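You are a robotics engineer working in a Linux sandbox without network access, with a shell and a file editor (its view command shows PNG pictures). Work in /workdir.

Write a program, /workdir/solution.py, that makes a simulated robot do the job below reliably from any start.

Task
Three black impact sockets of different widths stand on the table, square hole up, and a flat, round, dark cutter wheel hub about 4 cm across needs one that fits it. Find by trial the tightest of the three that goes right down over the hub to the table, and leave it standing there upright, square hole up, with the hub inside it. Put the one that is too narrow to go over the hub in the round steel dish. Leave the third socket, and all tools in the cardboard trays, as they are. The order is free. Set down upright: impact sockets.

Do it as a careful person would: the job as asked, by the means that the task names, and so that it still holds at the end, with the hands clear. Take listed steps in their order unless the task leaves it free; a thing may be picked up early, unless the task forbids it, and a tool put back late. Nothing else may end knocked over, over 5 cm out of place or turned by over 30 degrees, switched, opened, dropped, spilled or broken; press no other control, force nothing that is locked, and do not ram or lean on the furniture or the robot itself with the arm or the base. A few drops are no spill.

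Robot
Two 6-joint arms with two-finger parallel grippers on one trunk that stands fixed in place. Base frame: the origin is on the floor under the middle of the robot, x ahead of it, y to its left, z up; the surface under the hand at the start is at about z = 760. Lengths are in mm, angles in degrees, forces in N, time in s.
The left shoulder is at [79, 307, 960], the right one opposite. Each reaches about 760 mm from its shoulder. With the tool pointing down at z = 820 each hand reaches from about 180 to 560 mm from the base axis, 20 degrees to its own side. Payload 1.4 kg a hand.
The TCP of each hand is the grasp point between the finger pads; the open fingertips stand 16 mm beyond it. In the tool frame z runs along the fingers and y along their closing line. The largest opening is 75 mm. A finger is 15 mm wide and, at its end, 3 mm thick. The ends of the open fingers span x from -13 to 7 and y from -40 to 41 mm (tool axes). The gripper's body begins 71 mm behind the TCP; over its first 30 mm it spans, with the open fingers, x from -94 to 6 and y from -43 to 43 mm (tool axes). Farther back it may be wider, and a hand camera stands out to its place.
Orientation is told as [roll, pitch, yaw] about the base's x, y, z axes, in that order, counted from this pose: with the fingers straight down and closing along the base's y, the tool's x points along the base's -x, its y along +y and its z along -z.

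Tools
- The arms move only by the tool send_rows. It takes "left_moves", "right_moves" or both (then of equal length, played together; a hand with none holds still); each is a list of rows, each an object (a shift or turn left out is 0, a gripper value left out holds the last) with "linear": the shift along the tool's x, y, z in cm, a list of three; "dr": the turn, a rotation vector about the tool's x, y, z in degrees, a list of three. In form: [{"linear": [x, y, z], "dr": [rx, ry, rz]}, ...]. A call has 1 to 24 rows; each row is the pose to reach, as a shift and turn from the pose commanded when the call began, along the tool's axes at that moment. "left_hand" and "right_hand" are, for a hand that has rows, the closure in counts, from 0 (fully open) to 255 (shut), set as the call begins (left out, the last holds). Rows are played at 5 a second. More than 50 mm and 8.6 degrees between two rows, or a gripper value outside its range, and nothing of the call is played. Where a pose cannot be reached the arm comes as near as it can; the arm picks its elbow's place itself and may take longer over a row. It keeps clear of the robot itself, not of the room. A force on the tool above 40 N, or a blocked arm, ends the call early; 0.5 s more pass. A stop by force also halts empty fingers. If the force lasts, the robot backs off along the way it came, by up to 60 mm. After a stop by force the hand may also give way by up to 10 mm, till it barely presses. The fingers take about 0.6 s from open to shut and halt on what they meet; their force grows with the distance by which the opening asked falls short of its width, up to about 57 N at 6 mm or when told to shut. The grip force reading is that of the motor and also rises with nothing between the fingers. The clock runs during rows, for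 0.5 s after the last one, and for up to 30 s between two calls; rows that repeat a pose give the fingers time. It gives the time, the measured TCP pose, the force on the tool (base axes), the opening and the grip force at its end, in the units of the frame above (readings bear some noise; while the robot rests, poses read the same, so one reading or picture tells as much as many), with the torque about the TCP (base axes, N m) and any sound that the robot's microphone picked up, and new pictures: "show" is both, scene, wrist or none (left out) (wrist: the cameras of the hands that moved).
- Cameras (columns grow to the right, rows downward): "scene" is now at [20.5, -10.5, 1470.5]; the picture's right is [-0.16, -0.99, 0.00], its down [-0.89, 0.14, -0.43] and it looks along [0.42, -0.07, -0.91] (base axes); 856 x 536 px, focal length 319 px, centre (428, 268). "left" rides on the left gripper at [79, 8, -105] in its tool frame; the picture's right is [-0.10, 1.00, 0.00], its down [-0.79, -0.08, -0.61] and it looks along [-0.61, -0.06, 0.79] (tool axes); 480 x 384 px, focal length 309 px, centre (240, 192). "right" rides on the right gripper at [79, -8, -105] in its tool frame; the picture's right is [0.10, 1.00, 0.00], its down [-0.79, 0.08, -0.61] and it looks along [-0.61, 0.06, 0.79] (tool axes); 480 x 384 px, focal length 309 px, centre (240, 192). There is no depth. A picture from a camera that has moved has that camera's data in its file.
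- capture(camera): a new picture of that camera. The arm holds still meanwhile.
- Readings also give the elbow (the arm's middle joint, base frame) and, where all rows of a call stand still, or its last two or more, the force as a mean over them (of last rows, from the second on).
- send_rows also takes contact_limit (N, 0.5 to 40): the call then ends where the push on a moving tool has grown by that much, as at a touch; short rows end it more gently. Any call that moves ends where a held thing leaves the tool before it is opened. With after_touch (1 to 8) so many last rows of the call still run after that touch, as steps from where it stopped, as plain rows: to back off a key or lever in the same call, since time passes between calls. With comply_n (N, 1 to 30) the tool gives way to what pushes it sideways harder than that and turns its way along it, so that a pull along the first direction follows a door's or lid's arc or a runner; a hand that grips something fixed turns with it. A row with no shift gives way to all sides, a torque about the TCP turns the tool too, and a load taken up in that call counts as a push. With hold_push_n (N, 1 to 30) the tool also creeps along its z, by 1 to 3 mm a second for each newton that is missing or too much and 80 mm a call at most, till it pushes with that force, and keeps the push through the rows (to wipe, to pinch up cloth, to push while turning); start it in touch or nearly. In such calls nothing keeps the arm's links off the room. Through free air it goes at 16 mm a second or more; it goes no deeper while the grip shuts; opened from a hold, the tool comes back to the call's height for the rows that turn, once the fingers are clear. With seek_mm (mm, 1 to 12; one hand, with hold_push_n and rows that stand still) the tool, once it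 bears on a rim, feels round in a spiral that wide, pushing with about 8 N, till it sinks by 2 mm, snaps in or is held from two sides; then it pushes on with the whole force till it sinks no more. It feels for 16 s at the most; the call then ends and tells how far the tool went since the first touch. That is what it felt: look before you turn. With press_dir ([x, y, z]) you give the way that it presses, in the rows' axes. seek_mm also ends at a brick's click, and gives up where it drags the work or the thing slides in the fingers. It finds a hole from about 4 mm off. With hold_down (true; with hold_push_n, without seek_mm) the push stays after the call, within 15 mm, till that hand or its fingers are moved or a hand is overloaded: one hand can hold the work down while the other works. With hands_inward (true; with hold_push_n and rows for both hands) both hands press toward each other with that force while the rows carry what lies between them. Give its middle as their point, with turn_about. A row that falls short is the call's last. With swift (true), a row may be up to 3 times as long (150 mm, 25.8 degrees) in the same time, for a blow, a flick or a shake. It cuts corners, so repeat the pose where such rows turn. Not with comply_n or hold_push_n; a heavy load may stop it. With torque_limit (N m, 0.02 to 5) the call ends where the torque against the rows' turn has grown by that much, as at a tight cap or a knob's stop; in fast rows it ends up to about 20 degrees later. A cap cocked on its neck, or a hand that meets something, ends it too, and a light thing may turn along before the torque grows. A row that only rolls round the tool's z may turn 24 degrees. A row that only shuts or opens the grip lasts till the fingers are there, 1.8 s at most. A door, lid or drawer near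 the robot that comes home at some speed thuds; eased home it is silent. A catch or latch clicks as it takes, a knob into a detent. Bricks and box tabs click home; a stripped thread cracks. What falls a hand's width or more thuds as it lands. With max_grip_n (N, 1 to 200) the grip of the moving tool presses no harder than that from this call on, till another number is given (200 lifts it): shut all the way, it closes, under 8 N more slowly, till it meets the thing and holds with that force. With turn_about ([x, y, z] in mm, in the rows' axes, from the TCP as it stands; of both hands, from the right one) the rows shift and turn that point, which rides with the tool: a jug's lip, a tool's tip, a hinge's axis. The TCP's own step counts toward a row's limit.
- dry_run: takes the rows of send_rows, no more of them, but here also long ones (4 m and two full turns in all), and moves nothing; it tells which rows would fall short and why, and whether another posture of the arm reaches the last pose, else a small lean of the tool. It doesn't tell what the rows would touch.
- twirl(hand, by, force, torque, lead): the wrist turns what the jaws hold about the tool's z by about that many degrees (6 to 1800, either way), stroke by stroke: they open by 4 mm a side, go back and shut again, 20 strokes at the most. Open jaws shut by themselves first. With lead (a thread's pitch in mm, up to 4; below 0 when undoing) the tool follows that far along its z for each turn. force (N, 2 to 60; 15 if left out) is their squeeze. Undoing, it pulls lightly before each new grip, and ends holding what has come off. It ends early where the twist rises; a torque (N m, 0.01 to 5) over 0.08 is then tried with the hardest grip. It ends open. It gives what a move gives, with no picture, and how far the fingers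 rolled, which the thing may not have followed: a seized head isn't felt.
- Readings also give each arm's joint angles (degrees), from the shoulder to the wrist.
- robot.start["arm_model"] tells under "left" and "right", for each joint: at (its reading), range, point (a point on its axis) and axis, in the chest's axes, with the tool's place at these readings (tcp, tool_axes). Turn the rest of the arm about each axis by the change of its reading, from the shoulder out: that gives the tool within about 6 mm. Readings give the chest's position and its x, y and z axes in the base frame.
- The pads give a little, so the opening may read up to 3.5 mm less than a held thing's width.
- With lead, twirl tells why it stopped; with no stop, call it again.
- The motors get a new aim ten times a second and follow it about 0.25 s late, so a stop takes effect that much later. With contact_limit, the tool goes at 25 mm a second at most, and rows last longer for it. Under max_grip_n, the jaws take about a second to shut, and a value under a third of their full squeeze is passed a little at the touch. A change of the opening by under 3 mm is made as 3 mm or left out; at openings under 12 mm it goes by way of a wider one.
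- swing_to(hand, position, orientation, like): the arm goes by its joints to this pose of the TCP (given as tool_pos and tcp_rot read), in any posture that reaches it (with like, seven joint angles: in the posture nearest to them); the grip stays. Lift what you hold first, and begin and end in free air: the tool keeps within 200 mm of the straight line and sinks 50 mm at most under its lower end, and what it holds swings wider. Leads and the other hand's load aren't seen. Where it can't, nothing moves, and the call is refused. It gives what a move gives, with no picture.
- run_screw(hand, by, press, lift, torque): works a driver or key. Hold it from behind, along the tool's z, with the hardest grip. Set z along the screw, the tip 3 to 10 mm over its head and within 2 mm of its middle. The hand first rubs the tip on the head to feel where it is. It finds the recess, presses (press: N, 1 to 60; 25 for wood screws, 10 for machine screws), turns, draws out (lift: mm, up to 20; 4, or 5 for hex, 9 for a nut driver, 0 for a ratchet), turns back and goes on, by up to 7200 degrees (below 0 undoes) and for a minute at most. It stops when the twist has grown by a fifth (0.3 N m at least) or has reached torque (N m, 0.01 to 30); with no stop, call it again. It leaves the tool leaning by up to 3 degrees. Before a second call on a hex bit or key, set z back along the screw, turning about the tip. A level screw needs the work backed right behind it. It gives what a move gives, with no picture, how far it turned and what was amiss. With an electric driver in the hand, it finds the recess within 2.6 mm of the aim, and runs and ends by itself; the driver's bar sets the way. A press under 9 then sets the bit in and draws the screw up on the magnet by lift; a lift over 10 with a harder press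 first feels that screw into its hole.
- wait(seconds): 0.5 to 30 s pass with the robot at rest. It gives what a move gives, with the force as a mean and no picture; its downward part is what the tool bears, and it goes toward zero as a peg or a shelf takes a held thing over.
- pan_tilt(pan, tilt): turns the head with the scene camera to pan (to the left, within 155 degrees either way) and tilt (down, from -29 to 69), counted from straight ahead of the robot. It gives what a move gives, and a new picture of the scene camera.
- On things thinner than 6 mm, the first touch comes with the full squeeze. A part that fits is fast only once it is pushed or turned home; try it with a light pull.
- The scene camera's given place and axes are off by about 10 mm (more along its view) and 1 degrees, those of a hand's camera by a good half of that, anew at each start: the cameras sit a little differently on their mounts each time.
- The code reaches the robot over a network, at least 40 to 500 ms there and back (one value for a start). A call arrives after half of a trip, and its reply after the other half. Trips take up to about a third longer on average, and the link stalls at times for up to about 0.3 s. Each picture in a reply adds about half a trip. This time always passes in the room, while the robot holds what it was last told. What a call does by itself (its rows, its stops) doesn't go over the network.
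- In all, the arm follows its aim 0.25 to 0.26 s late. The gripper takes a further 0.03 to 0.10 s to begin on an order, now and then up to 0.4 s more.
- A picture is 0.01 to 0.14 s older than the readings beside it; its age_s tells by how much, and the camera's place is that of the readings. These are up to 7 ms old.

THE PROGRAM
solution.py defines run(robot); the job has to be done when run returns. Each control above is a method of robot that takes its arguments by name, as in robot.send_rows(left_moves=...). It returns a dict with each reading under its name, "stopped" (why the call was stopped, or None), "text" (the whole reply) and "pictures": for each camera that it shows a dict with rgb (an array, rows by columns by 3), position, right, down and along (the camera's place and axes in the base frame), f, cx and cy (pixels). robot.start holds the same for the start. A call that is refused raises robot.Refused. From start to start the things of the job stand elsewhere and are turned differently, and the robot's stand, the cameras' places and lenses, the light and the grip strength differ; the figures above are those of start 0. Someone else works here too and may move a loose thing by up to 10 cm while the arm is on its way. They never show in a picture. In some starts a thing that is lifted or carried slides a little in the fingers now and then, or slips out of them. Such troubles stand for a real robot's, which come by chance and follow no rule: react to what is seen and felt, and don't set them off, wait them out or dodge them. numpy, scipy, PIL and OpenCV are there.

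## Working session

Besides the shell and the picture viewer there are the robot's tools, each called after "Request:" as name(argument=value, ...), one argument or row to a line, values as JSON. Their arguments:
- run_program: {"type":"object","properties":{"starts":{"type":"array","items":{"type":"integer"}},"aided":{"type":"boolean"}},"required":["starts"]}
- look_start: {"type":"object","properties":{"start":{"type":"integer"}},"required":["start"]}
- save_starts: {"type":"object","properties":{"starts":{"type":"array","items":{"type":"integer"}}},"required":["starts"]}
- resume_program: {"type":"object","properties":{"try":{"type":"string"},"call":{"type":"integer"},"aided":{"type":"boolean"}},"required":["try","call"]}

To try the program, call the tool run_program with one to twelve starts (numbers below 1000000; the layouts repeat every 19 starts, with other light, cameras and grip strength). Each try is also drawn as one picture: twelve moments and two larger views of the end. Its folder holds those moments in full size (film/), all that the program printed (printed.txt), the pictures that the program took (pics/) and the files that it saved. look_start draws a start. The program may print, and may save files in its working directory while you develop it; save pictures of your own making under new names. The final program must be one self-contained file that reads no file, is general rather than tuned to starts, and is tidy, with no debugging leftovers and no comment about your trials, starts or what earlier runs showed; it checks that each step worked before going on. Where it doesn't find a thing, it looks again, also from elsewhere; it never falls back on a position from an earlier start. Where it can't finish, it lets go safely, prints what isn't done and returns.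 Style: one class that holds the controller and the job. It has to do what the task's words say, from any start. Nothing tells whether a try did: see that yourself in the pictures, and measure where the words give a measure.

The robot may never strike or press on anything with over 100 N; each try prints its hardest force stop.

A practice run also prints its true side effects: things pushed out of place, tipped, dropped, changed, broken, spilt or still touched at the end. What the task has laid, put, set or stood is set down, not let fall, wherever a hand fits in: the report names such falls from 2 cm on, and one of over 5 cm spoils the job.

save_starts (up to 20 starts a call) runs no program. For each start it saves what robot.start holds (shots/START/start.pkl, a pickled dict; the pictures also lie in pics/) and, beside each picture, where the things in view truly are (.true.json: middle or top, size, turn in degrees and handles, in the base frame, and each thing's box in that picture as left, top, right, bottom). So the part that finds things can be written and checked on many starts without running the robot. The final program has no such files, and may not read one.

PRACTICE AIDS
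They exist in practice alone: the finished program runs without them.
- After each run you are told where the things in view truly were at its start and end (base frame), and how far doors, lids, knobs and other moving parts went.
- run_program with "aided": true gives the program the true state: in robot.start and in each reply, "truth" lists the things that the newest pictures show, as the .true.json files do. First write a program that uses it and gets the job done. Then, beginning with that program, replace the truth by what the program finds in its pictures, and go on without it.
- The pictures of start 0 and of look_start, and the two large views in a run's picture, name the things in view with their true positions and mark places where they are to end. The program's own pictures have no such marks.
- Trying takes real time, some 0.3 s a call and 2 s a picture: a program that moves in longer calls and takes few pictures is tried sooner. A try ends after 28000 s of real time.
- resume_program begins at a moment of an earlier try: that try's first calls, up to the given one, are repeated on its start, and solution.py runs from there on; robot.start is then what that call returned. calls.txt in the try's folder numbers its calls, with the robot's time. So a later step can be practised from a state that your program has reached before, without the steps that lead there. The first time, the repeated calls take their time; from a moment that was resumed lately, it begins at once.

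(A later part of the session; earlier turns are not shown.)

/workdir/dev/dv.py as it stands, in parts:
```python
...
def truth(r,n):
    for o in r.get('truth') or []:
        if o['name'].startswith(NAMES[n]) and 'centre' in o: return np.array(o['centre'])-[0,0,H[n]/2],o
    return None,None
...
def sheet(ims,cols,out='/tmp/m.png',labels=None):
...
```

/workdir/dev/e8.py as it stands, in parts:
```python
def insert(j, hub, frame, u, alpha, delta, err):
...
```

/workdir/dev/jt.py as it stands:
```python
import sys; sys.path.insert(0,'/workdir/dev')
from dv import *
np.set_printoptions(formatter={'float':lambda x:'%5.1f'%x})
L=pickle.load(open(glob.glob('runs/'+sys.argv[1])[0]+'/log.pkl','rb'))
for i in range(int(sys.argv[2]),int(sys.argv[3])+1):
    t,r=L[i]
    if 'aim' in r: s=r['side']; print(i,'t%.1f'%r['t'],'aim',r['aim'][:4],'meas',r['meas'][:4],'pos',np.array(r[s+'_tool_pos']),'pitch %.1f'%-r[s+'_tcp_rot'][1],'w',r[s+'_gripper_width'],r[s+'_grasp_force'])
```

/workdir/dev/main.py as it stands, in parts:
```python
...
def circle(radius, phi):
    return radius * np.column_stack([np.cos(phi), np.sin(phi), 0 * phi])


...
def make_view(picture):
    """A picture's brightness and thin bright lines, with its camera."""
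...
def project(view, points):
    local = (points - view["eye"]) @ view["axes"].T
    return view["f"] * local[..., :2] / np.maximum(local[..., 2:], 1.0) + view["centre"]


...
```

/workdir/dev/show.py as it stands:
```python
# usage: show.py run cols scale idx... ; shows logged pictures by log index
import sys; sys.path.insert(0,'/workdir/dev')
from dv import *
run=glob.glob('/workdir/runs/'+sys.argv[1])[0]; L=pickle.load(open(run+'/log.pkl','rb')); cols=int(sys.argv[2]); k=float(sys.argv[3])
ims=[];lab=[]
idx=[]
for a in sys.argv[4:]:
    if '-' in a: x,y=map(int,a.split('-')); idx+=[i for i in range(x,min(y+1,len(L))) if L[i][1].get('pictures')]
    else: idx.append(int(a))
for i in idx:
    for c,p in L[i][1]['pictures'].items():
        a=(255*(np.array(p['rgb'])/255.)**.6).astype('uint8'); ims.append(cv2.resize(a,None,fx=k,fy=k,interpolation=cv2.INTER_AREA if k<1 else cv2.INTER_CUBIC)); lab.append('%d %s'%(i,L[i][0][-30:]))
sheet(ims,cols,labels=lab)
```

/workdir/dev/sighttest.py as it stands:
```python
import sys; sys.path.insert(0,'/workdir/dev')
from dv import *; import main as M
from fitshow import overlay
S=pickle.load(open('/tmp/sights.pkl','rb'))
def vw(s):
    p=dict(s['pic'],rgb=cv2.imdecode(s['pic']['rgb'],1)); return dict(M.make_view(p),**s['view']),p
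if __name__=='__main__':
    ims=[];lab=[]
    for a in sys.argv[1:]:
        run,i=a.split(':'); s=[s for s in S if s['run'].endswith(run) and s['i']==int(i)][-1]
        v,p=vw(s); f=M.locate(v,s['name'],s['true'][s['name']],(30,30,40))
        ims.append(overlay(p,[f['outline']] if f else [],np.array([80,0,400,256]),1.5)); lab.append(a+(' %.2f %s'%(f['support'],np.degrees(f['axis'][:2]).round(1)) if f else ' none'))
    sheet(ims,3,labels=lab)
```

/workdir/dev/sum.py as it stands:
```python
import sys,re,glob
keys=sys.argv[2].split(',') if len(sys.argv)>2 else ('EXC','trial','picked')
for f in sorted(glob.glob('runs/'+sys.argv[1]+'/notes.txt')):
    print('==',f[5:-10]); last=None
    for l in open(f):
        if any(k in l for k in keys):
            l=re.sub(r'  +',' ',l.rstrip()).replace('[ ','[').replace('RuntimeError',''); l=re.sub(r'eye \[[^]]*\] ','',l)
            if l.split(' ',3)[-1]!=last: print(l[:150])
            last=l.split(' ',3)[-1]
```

```bash
cd /workdir; python dev/sum.py '037_start21' 'first,plan,EXC,gripped,stood,trial,put down' | head -48 | cut -c1-180;  python dev/sum.py '037_start6' 'first,plan,EXC,gripped,stood,trial,put down' | head -40 | cut -c1-180; python dev/sum.py '037_start3' 'EXC,trial,hub'
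```

```text
== 037_start21
 11 14.3 plan right pitch 55 [20, 30, 9]
 20 28.4 first right narrow axis [0.0 -0.0 100.0] bias [4.8 12.6 -2.3] true [710.0 -50.0 760.0] 0
 20 28.4 plan right pitch 61 [20, None, None]
 27 38.0 EXC /pick/grip ('the narrow socket is not where it was')
 37 51.9 plan left pitch 67 [-25, None, None]
 51 73.9 first left narrow axis [-0.0 0.0 100.0] bias [4.5 4.7 0.2] true [730.0 3.0 760.0] 0
 51 73.9 plan left pitch 67 [-25, None, None]
 80 117.7 gripped left head -25 axis [-91.9 0.4 -39.5] w 44.1 q3 32
113 157.9 stood True aim [639.8 -40.8 766.5] true {'middle': ([690.0, 170.0, 760.0], 0), 'narrow': ([641.0, -32.0, 760.0], 0)}
125 176.0 plan right pitch 55 [24, 30, 9]
134 190.2 first right narrow axis [0.0 -0.0 100.0] bias [2.9 13.0 -2.1] true [641.0 -32.0 760.0] 0
134 190.2 plan right pitch 55 [24, 30, 9]
152 214.9 gripped right head 24 axis [-83.0 -0.5 -55.8] w 44.1 q3 72
193 267.1 trial False [3.2 2.8 13.3] true [652.0 52.0 774.0] 3 hub [657.0 54.0 760.0]
208 289.8 EXC /put_in_dish/carry/skim/move/swing ('the socket left the fingers')
222 316.6 plan right pitch 48 [22, 9]
232 336.6 first right narrow axis [-0.4 99.9 -5.2] bias [-3.4 9.4 -2.8] true [659.0 -54.0 757.0] 94
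250 363.1 EXC /pick/tip/first_look ('the narrow socket is not where it was')
271 410.3 plan right pitch 44 [21, 9]
281 430.1 first right narrow axis [-0.8 99.9 -5.2] bias [5.3 18.4 -3.0] true [659.0 -54.0 757.0] 94
298 455.1 EXC /pick/tip/first_look ('the narrow socket is not where it was')
313 478.5 plan right pitch 48 [22, 9]
322 496.9 first right narrow axis [-0.6 99.9 -5.2] bias [8.2 12.5 -3.8] true [659.0 -54.0 757.0] 94
340 523.1 EXC /pick/tip/first_look ('the narrow socket is not where it was')
353 544.0 plan right pitch 48 [22, 9]
362 563.1 first right narrow axis [-0.7 99.9 -5.2] bias [8.0 12.1 -3.5] true [659.0 -54.0 757.0] 94
380 589.4 EXC /pick/tip/first_look ('the narrow socket is not where it was')
393 609.9 plan right pitch 48 [22, 9]
402 629.0 first right narrow axis [-0.6 99.9 -5.2] bias [8.4 12.0 -3.5] true [659.0 -54.0 757.0] 94
420 655.4 EXC /pick/tip/first_look ('the narrow socket is not where it was')
433 676.3 plan right pitch 48 [22, 9]
442 694.9 first right narrow axis [-0.7 99.9 -5.2] bias [8.0 12.1 -3.5] true [659.0 -54.0 757.0] 94
460 721.3 EXC /pick/tip/first_look ('the narrow socket is not where it was')
473 741.9 plan right pitch 48 [22, 9]
482 760.7 first right narrow axis [-1.3 99.9 -5.2] bias [8.2 12.1 -3.7] true [659.0 -54.0 757.0] 94
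500 787.1 EXC /pick/tip/first_look ('the narrow socket is not where it was')
513 808.1 plan left pitch 48 [-13, -23]
521 826.9 first left middle axis [0.0 0.0 100.0] bias [9.0 8.7 -0.7] true [690.0 170.0 760.0] 0
521 826.9 plan left pitch 48 [-13, -23]
540 852.3 gripped left head -13 axis [-74.0 0.4 -67.3] w 57.7 q3 58
548 863.9 EXC /try_on_hub/find_hub/carry/skim/move/swing ('the socket left the fingers')
559 878.2 plan left pitch 48 [-15, -23]
567 897.0 first left middle axis [-0.0 0.0 100.0] bias [8.1 8.9 -0.2] true [680.0 151.0 760.0] 0
567 897.0 plan left pitch 48 [-15, -23]
592 929.7 gripped left head -15 axis [-73.8 -0.0 -67.4] w 58.1 q3 62
595 935.2 EXC /try_on_hub/find_hub/carry/lift/move/swing ('the socket left the fingers')
612 974.2 plan left pitch 48 [-35, -24]
== 037_start6
 13 16.2 plan left pitch 44 [-25, -18, -39]
 21 28.2 first left narrow axis [0.0 0.0 100.0] bias [-1.1 -6.3 -2.5] true [610.0 50.0 760.0] 0
 21 28.2 plan left pitch 44 [-25, -18, -39]
 25 33.3 EXC /pick/grip ('the narrow socket is not where it was')
 34 45.7 plan left pitch 44 [-26, -18, -39]
 41 57.0 first left narrow axis [0.0 -0.0 100.0] bias [1.7 -6.0 -1.5] true [613.0 147.0 760.0] 0
 41 57.0 plan left pitch 48 [-26, -18, -39]
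 59 80.3 gripped left head -26 axis [-75.6 -1.7 -65.4] w 44.1 q3 89
 69 93.6 EXC /try_on_hub/find_hub/carry/skim/move/swing ('the socket left the fingers')
 80 107.1 plan left pitch 55 [-41, -18, -39]
 89 120.5 EXC /pick/first_look ('the narrow socket is not where it was')
102 141.0 plan left pitch 55 [29, -18, -39]
110 153.6 first left narrow axis [99.8 3.3 -5.2] bias [11.5 -4.3 0.0] true [619.0 202.0 757.0] 94
126 177.4 first left narrow axis [99.8 2.5 -5.2] bias [11.0 -4.9 -0.8] true [619.0 202.0 757.0] 94
161 224.1 gripped left head 19 axis [-62.9 -0.0 77.7] w 49.0 q3 83
164 230.2 EXC /pick/tip/skim/move/swing ('the socket left the fingers')
172 240.3 plan left pitch 44 [-40, -18, -39]
180 252.5 EXC /pick/first_look ('the narrow socket is not where it was')
193 272.8 plan left pitch 44 [50, -18, -39]
201 285.5 EXC /pick/first_look ('the narrow socket is not where it was')
212 303.4 plan left pitch 55 [-20, -18, -39]
219 314.1 EXC /pick/first_look ('the narrow socket is not where it was')
227 328.6 plan left pitch 44 [-40, -18, -39]
235 340.4 first left narrow axis [-36.7 32.1 87.3] bias [4.8 -26.6 -23.5] true [599.0 215.0 757.0] 94
235 340.4 plan left pitch 48 [-40, -18, -39]
239 348.8 EXC /pick/grip ('the narrow socket is not where it was')
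254 368.0 plan left pitch 48 [50, -18, -39]
265 384.8 EXC /pick/first_look ('the narrow socket is not where it was')
279 406.1 plan left pitch 48 [20, -18, -39]
287 418.0 EXC /pick/first_look ('the narrow socket is not where it was')
296 433.5 plan left pitch 55 [-20, -18, -39]
303 444.2 EXC /pick/first_look ('the narrow socket is not where it was')
312 459.2 plan left pitch 48 [-40, -18, -39]
320 470.8 EXC /pick/first_look ('the narrow socket is not where it was')
333 490.6 plan left pitch 48 [50, -18, -39]
344 507.5 EXC /pick/first_look ('the narrow socket is not where it was')
358 529.2 plan left pitch 48 [-60, -18, -39]
368 543.6 EXC /pick/first_look ('the narrow socket is not where it was')
385 568.5 plan left pitch 48 [0, -18, -39]
== 037_start3
 11 13.5 survey {'dish': [-6.0, 11.0, 0.0], 'wide': [4.0, 25.0, 0.0], 'middle': [0.0, 18.0, 0.0], 'narrow': [-5.0, 12.0, 0.0], 'hub': [-3.0, 15.0, 0.0
 23 30.0 EXC /pick/grip ('the narrow socket is not where it was')
 32 41.8 survey {'dish': [-6.0, 11.0, 0.0], 'wide': [4.0, 25.0, 0.0], 'middle': [0.0, 18.0, 0.0], 'narrow': [-3.0, 13.0, 0.0], 'hub': [-3.0, 15.0, 0.0
 68 87.2 hub rel [4.1 58.3 23.4] true [1.7 59.3 24.0]
 73 92.7 hub rel [-3.7 4.9 13.3] true [-5.2 5.7 13.2]
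 76 95.9 hub rel [-3.6 3.4 9.7] true [-5.8 3.6 9.2]
 79 99.0 hub rel [-4.5 0.9 6.9] true [-5.8 0.7 6.2]
 86 106.7 trial False [8.0 -4.8 13.2] true [505.0 95.0 774.0] 5 hub [510.0 93.0 760.0]
138 170.2 survey {'dish': [-6.0, 11.0, 0.0], 'wide': [4.0, 25.0, 0.0], 'middle': [0.0, 18.0, 0.0], 'narrow': [-5.0, 9.0, -0.0], 'hub': [-3.0, 15.0, 0.
172 212.3 EXC /try_on_hub/find_hub ('the hub is not where it was')
214 262.1 survey {'dish': [-6.0, 11.0, 0.0], 'wide': [4.0, 25.0, 0.0], 'middle': [-5.0, 13.0, 0.0], 'narrow': [-7.0, 11.0, -0.0], 'hub': [-3.0, 15.0, 
249 305.0 hub rel [-38.0 -45.1 -2.1] true [-40.0 -44.1 -2.0]
256 312.7 hub rel [-3.9 -0.7 13.4] true [-4.8 0.7 13.2]
259 315.9 hub rel [-3.4 -0.1 12.5] true [-4.7 0.6 12.2]
262 319.1 hub rel [-5.1 1.3 7.4] true [-4.8 1.6 6.2]
269 326.8 trial True [1.4 -0.4 3.5] true [511.0 93.0 765.0] 0 hub [511.0 93.0 760.0]
291 353.9 survey {'dish': [-6.0, 11.0, 0.0], 'wide': [4.0, 25.0, 0.0], 'middle': [-3.0, 14.0, 0.0], 'narrow': [-7.0, 11.0, -0.0], 'hub': [-3.0, 15.0, 
```

```bash
cd /workdir; python dev/show.py 037_start6 3 1.0 89 110 126 180 201 219 235 239 265; python dev/slips.py '037_start6' | cut -c1-170 | head -24; python dev/sum.py '037_start6' survey | cut -c1-200 | head -12
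```

```text
== s/037_start6 left 67 /try_on_hub/find_hub/carry/skim/move/swing
   63 swing t84.7 [624.4 141.3 827.9] p50.4 w 44.1 g 51.5 [-4.1  0.5 -7.8]  
   64 swing t86.0 [607.0 157.2 830.0] p50.2 w 44.1 g 50.9 [10.0 -3.1 -8.2]  
   65 swing t87.2 [591.3 174.0 835.2] p49.7 w 44.1 g 51.5 [ 9.7 -3.1 -7.4]  
   66 swing t88.4 [575.9 190.1 845.7] p49.9 w 44.1 g 51.2 [ 8.9 -1.9 -7.4]  
   67 swing t89.6 [563.0 205.8 847.9] p50.5 w 44.8 g 0.1 [ 5.6 -1.9 -4.2]  
   68 wait t91.2 [578.3 203.1 874.7] p56.1 w 0.0 g 39.7 [ 0.7 -1.5 -2.0]  
   69 send_ t93.6 [578.5 203.1 875.0] p56.2 w 74.9 g 0.2 [ 0.6 -1.0 -2.5]  
   70 swing t94.8 [558.7 209.3 887.3] p56.2 w 74.9 g 0.0 [ 5.4 -1.8 -0.9]  
   71 swing t96.0 [541.9 215.3 901.1] p56.5 w 74.9 g 0.0 [ 6.8 -2.1 -1.0]  
== 037_start6
 13 16.2 survey {'dish': [1.0, -2.0, 0.0], 'wide': [3.0, -8.0, 0.0], 'middle': [0.0, -8.0, 0.0], 'narrow': [1.0, -6.0, 0.0], 'hub': [0.0, -7.0, 0.0]}
 34 45.7 survey {'dish': [1.0, -2.0, 0.0], 'wide': [3.0, -8.0, 0.0], 'middle': [0.0, -8.0, 0.0], 'narrow': [0.0, -7.0, 0.0], 'hub': [1.0, -7.0, 0.0]}
 80 107.1 survey {'dish': [1.0, -2.0, 0.0], 'wide': [3.0, -8.0, 0.0], 'middle': [0.0, -8.0, 0.0], 'narrow': [-3.0, -7.0, 3.0], 'hub': [1.0, -7.0, 0.0]
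102 141.0 survey {'dish': [1.0, -2.0, 0.0], 'wide': [3.0, -8.0, 0.0], 'middle': [0.0, -8.0, 0.0], 'narrow': [-3.0, -7.0, 3.0], 'hub': [1.0, -7.0, 0.0]
172 240.3 survey {'dish': [0.0, -3.0, 0.0], 'wide': [3.0, -8.0, 0.0], 'middle': [0.0, -8.0, 0.0], 'narrow': [-2.0, -7.0, 3.0], 'hub': [1.0, -7.0, 0.0]
212 303.4 survey {'dish': [1.0, -2.0, 0.0], 'wide': [3.0, -8.0, 0.0], 'middle': [0.0, -8.0, 0.0], 'narrow': [-2.0, -7.0, 3.0], 'hub': [1.0, -7.0, 0.0]
254 368.0 survey {'dish': [1.0, -2.0, 0.0], 'wide': [3.0, -8.0, 0.0], 'middle': [0.0, -7.0, 0.0], 'narrow': [-2.0, -7.0, 3.0], 'hub': [1.0, -7.0, 0.0]
468 680.1 survey {'dish': [1.0, -2.0, 0.0], 'wide': [3.0, -8.0, 0.0], 'middle': [0.0, -8.0, 0.0], 'narrow': [4.0, -6.0, 0.0], 'hub': [0.0, -7.0, 0.0]}
545 784.7 survey {'dish': [1.0, -2.0, 0.0], 'wide': [3.0, -8.0, 0.0], 'middle': [0.0, -8.0, 0.0], 'narrow': [1.0, -7.0, 3.0], 'hub': [0.0, -7.0, 0.0]}
```

View /tmp/m.png

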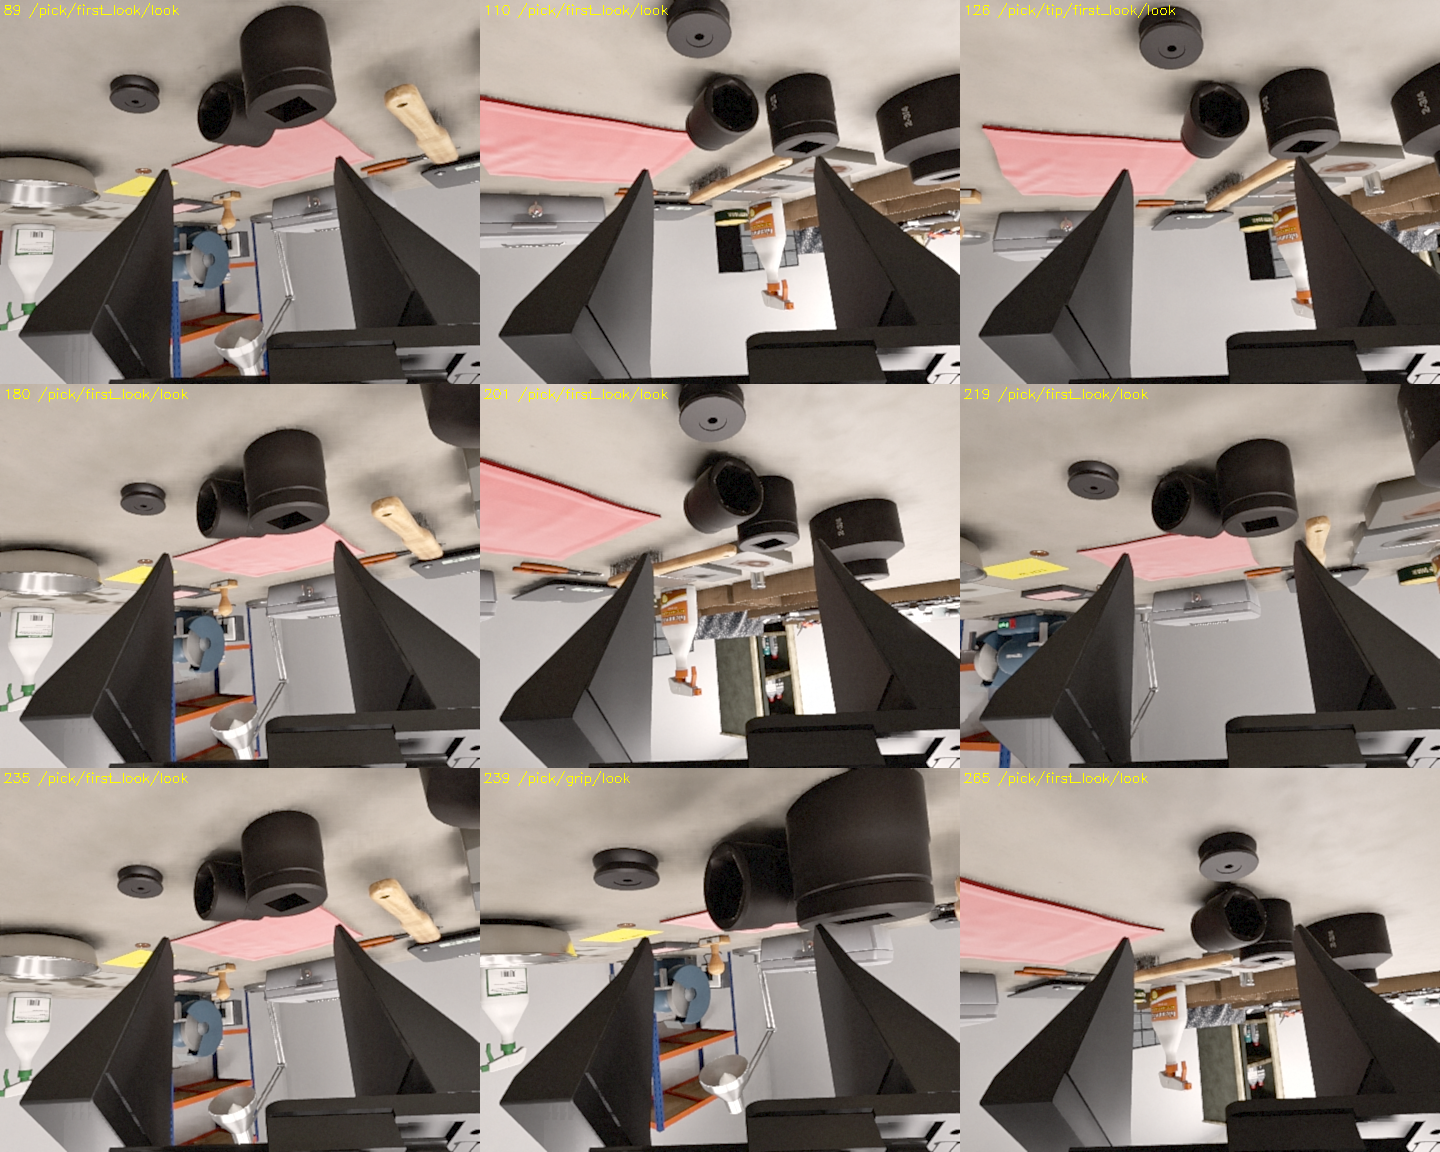

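```bash
cd /workdir; python - <<'E'
import sys; sys.path.insert(0,'/workdir/dev')
from dv import *; import main as M
ims=[]
for run,k in (('037_start21',1),('037_start9',0),('037_start6',4),('037_start8',0)):
    L=pickle.load(open('runs/%s/log.pkl'%run,'rb')); R=[r for t,r in L if r.get('call')=='pan_tilt']; r=R[3 if run.endswith('21') else k]; p=r['pictures']['scene']; v=M.make_view(p)
    a=np.array(p['rgb']).copy(); hub=truth(R[0],'hub')[0]
    for dx in (-50,-100,-150,-200):
        for dy in range(-250,301,50):
            q=M.project(v,hub+[dx,dy,0]); cv2.circle(a,(int(q[0]),int(q[1])),1,(255,0,0),-1)
    ims.append(cv2.resize(a[90:430,180:680],None,fx=1.4,fy=1.4,interpolation=cv2.INTER_CUBIC))
sheet(ims,2)
E
```

```text
(no output)
```

View /tmp/m.png

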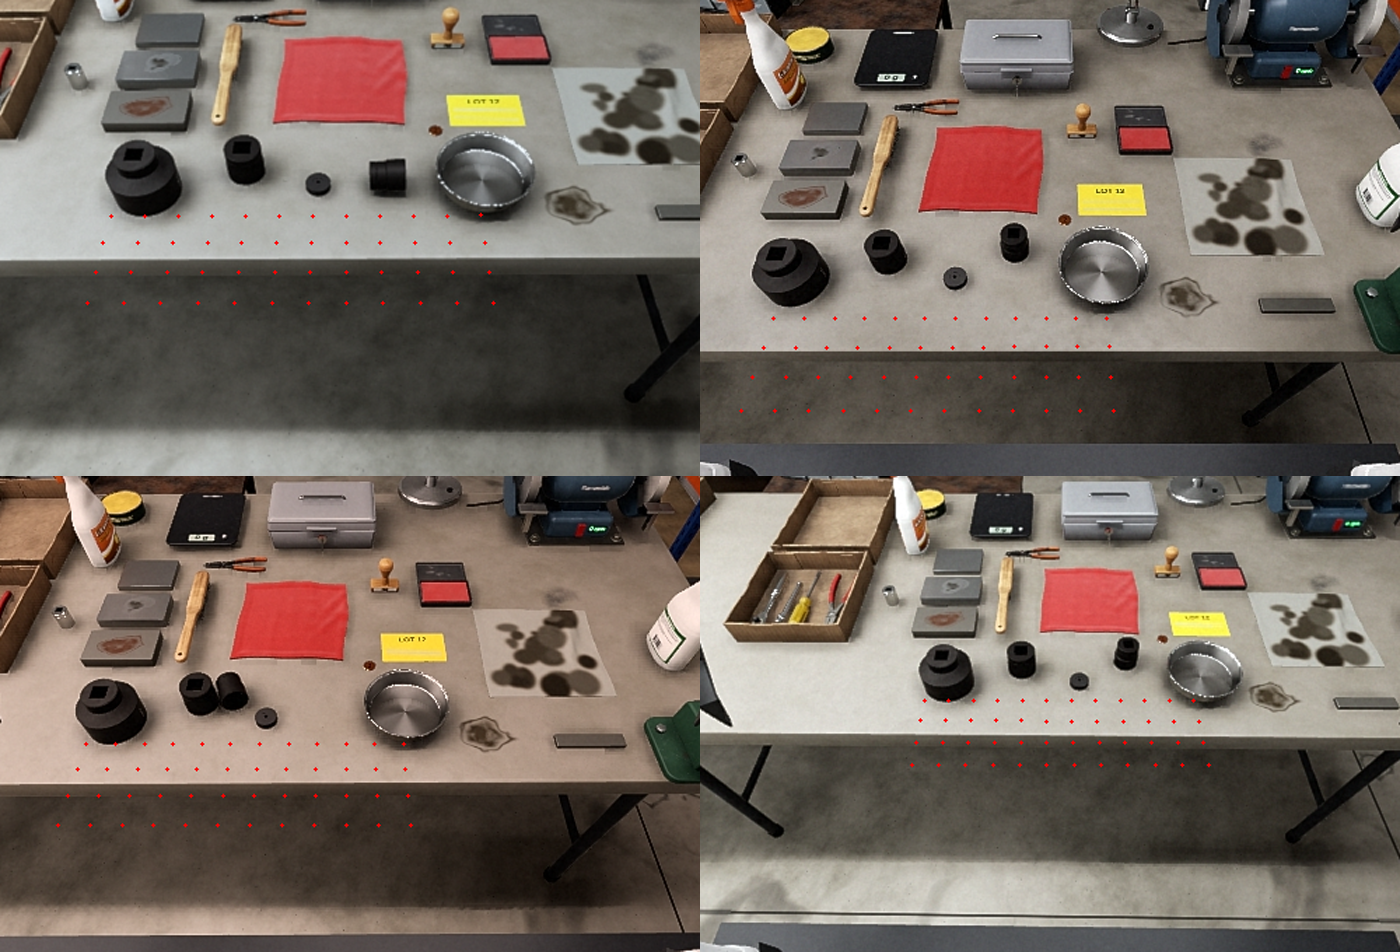

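```bash
cd /workdir; python dev/show.py 037_start21 3 0.9 232 250 298; python dev/jt.py 037_start21 244 249 | cut -c1-150; python dev/slips.py 037_start21 | head -9 | cut -c1-150; cat dev/attbench.py | head -40
```

```text
244 t356.3 aim [ -2.5  13.9  96.4  40.1] meas [ -2.5  13.4  97.0  40.6] pos [471.4 -299.2 957.7] pitch 30.7 w 74.9 0.0
245 t357.6 aim [  1.2  21.2  92.3  36.2] meas [  1.0  20.8  92.6  37.0] pos [504.2 -264.0 936.8] pitch 33.0 w 74.9 0.1
246 t358.9 aim [  4.4  29.7  85.3  34.5] meas [  4.2  29.2  85.8  35.1] pos [537.7 -228.3 916.5] pitch 35.5 w 74.9 0.1
247 t360.2 aim [  7.0  39.8  74.5  36.8] meas [  6.8  38.9  75.3  36.3] pos [570.7 -193.8 896.8] pitch 37.8 w 74.9 0.1
248 t361.6 aim [  9.4  52.4  57.6  43.0] meas [  9.2  51.6  58.2  42.6] pos [604.1 -157.8 875.2] pitch 39.2 w 74.9 0.0
== /037_start21 left 593 /try_on_hub/find_hub/carry/lift/move/swing
   589 true [('narrow', array([659.0, -54.0, 757.0]), 94), ('middle', array([679.0, 151.0, 760.0]), 0)]
   590 swing t927.4 [684.7 141.6 800.3] p49.3 w 58.1 g 58.4 [ 6.8 -1.7 -2.2]  
   591 swing t928.5 [684.8 141.8 800.8] p49.3 w 58.1 g 59.0 [-8.7  2.7 -4.7]  
   592 swing t929.7 [685.3 141.6 802.5] p49.5 w 58.1 g 59.3 [ 5.5 -1.4 -7.7]  
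   593 swing t931.0 [711.8 135.8 874.9] p57.5 w 58.5 g 0.1 [ 0.0 -0.4 -2.9]  
   594 wait t932.7 [721.3 133.2 895.1] p61.5 w 0.0 g 45.3 [ 6.0 -1.1  0.4]  
   595 send_ t935.2 [721.2 133.2 895.2] p61.5 w 74.9 g 0.1 [ 4.7 -0.6 -0.5]  
   596 swing t936.5 [706.6 175.6 908.6] p57.8 w 74.9 g 0.1 [13.5 -3.2 -0.9]  
import sys; sys.path.insert(0,'/workdir/dev')
from sighttest import *; import time
from multiprocessing import Pool
cv2.setNumThreads(1)
R=pickle.load(open('/tmp/sightref.pkl','rb'))
def one(k):
    s=S[k]; v,p=vw(s); n=s['name']; t=time.time(); out=[]
    for ax in [M.UP]+M.FALLEN:
        f=M.locate(v,n,s['true'][n]+M.resting(n,ax),(30,30,40),ax,lean=8.0)
        if f and np.linalg.norm(f['foot']-M.resting(n,f['axis'])-s['true'][n])<58: out.append((M.tilt_of(f['axis']),f['match'],f['support']))
    g=lambda a,b:max([o[1] for o in out if a<=o[0]<b] or [0])
    return n[0],s['run'],s['i'],np.array([g(0,10),g(10,50),g(50,130),g(130,181)]),round(time.time()-t)
if __name__=='__main__':
    ks=[k for k,s in enumerate(S) if R[k] and np.linalg.norm(R[k]['foot']-s['view']['eye'])>230][::4]
    for o in Pool(2).map(one,ks,1): print(*o)
```

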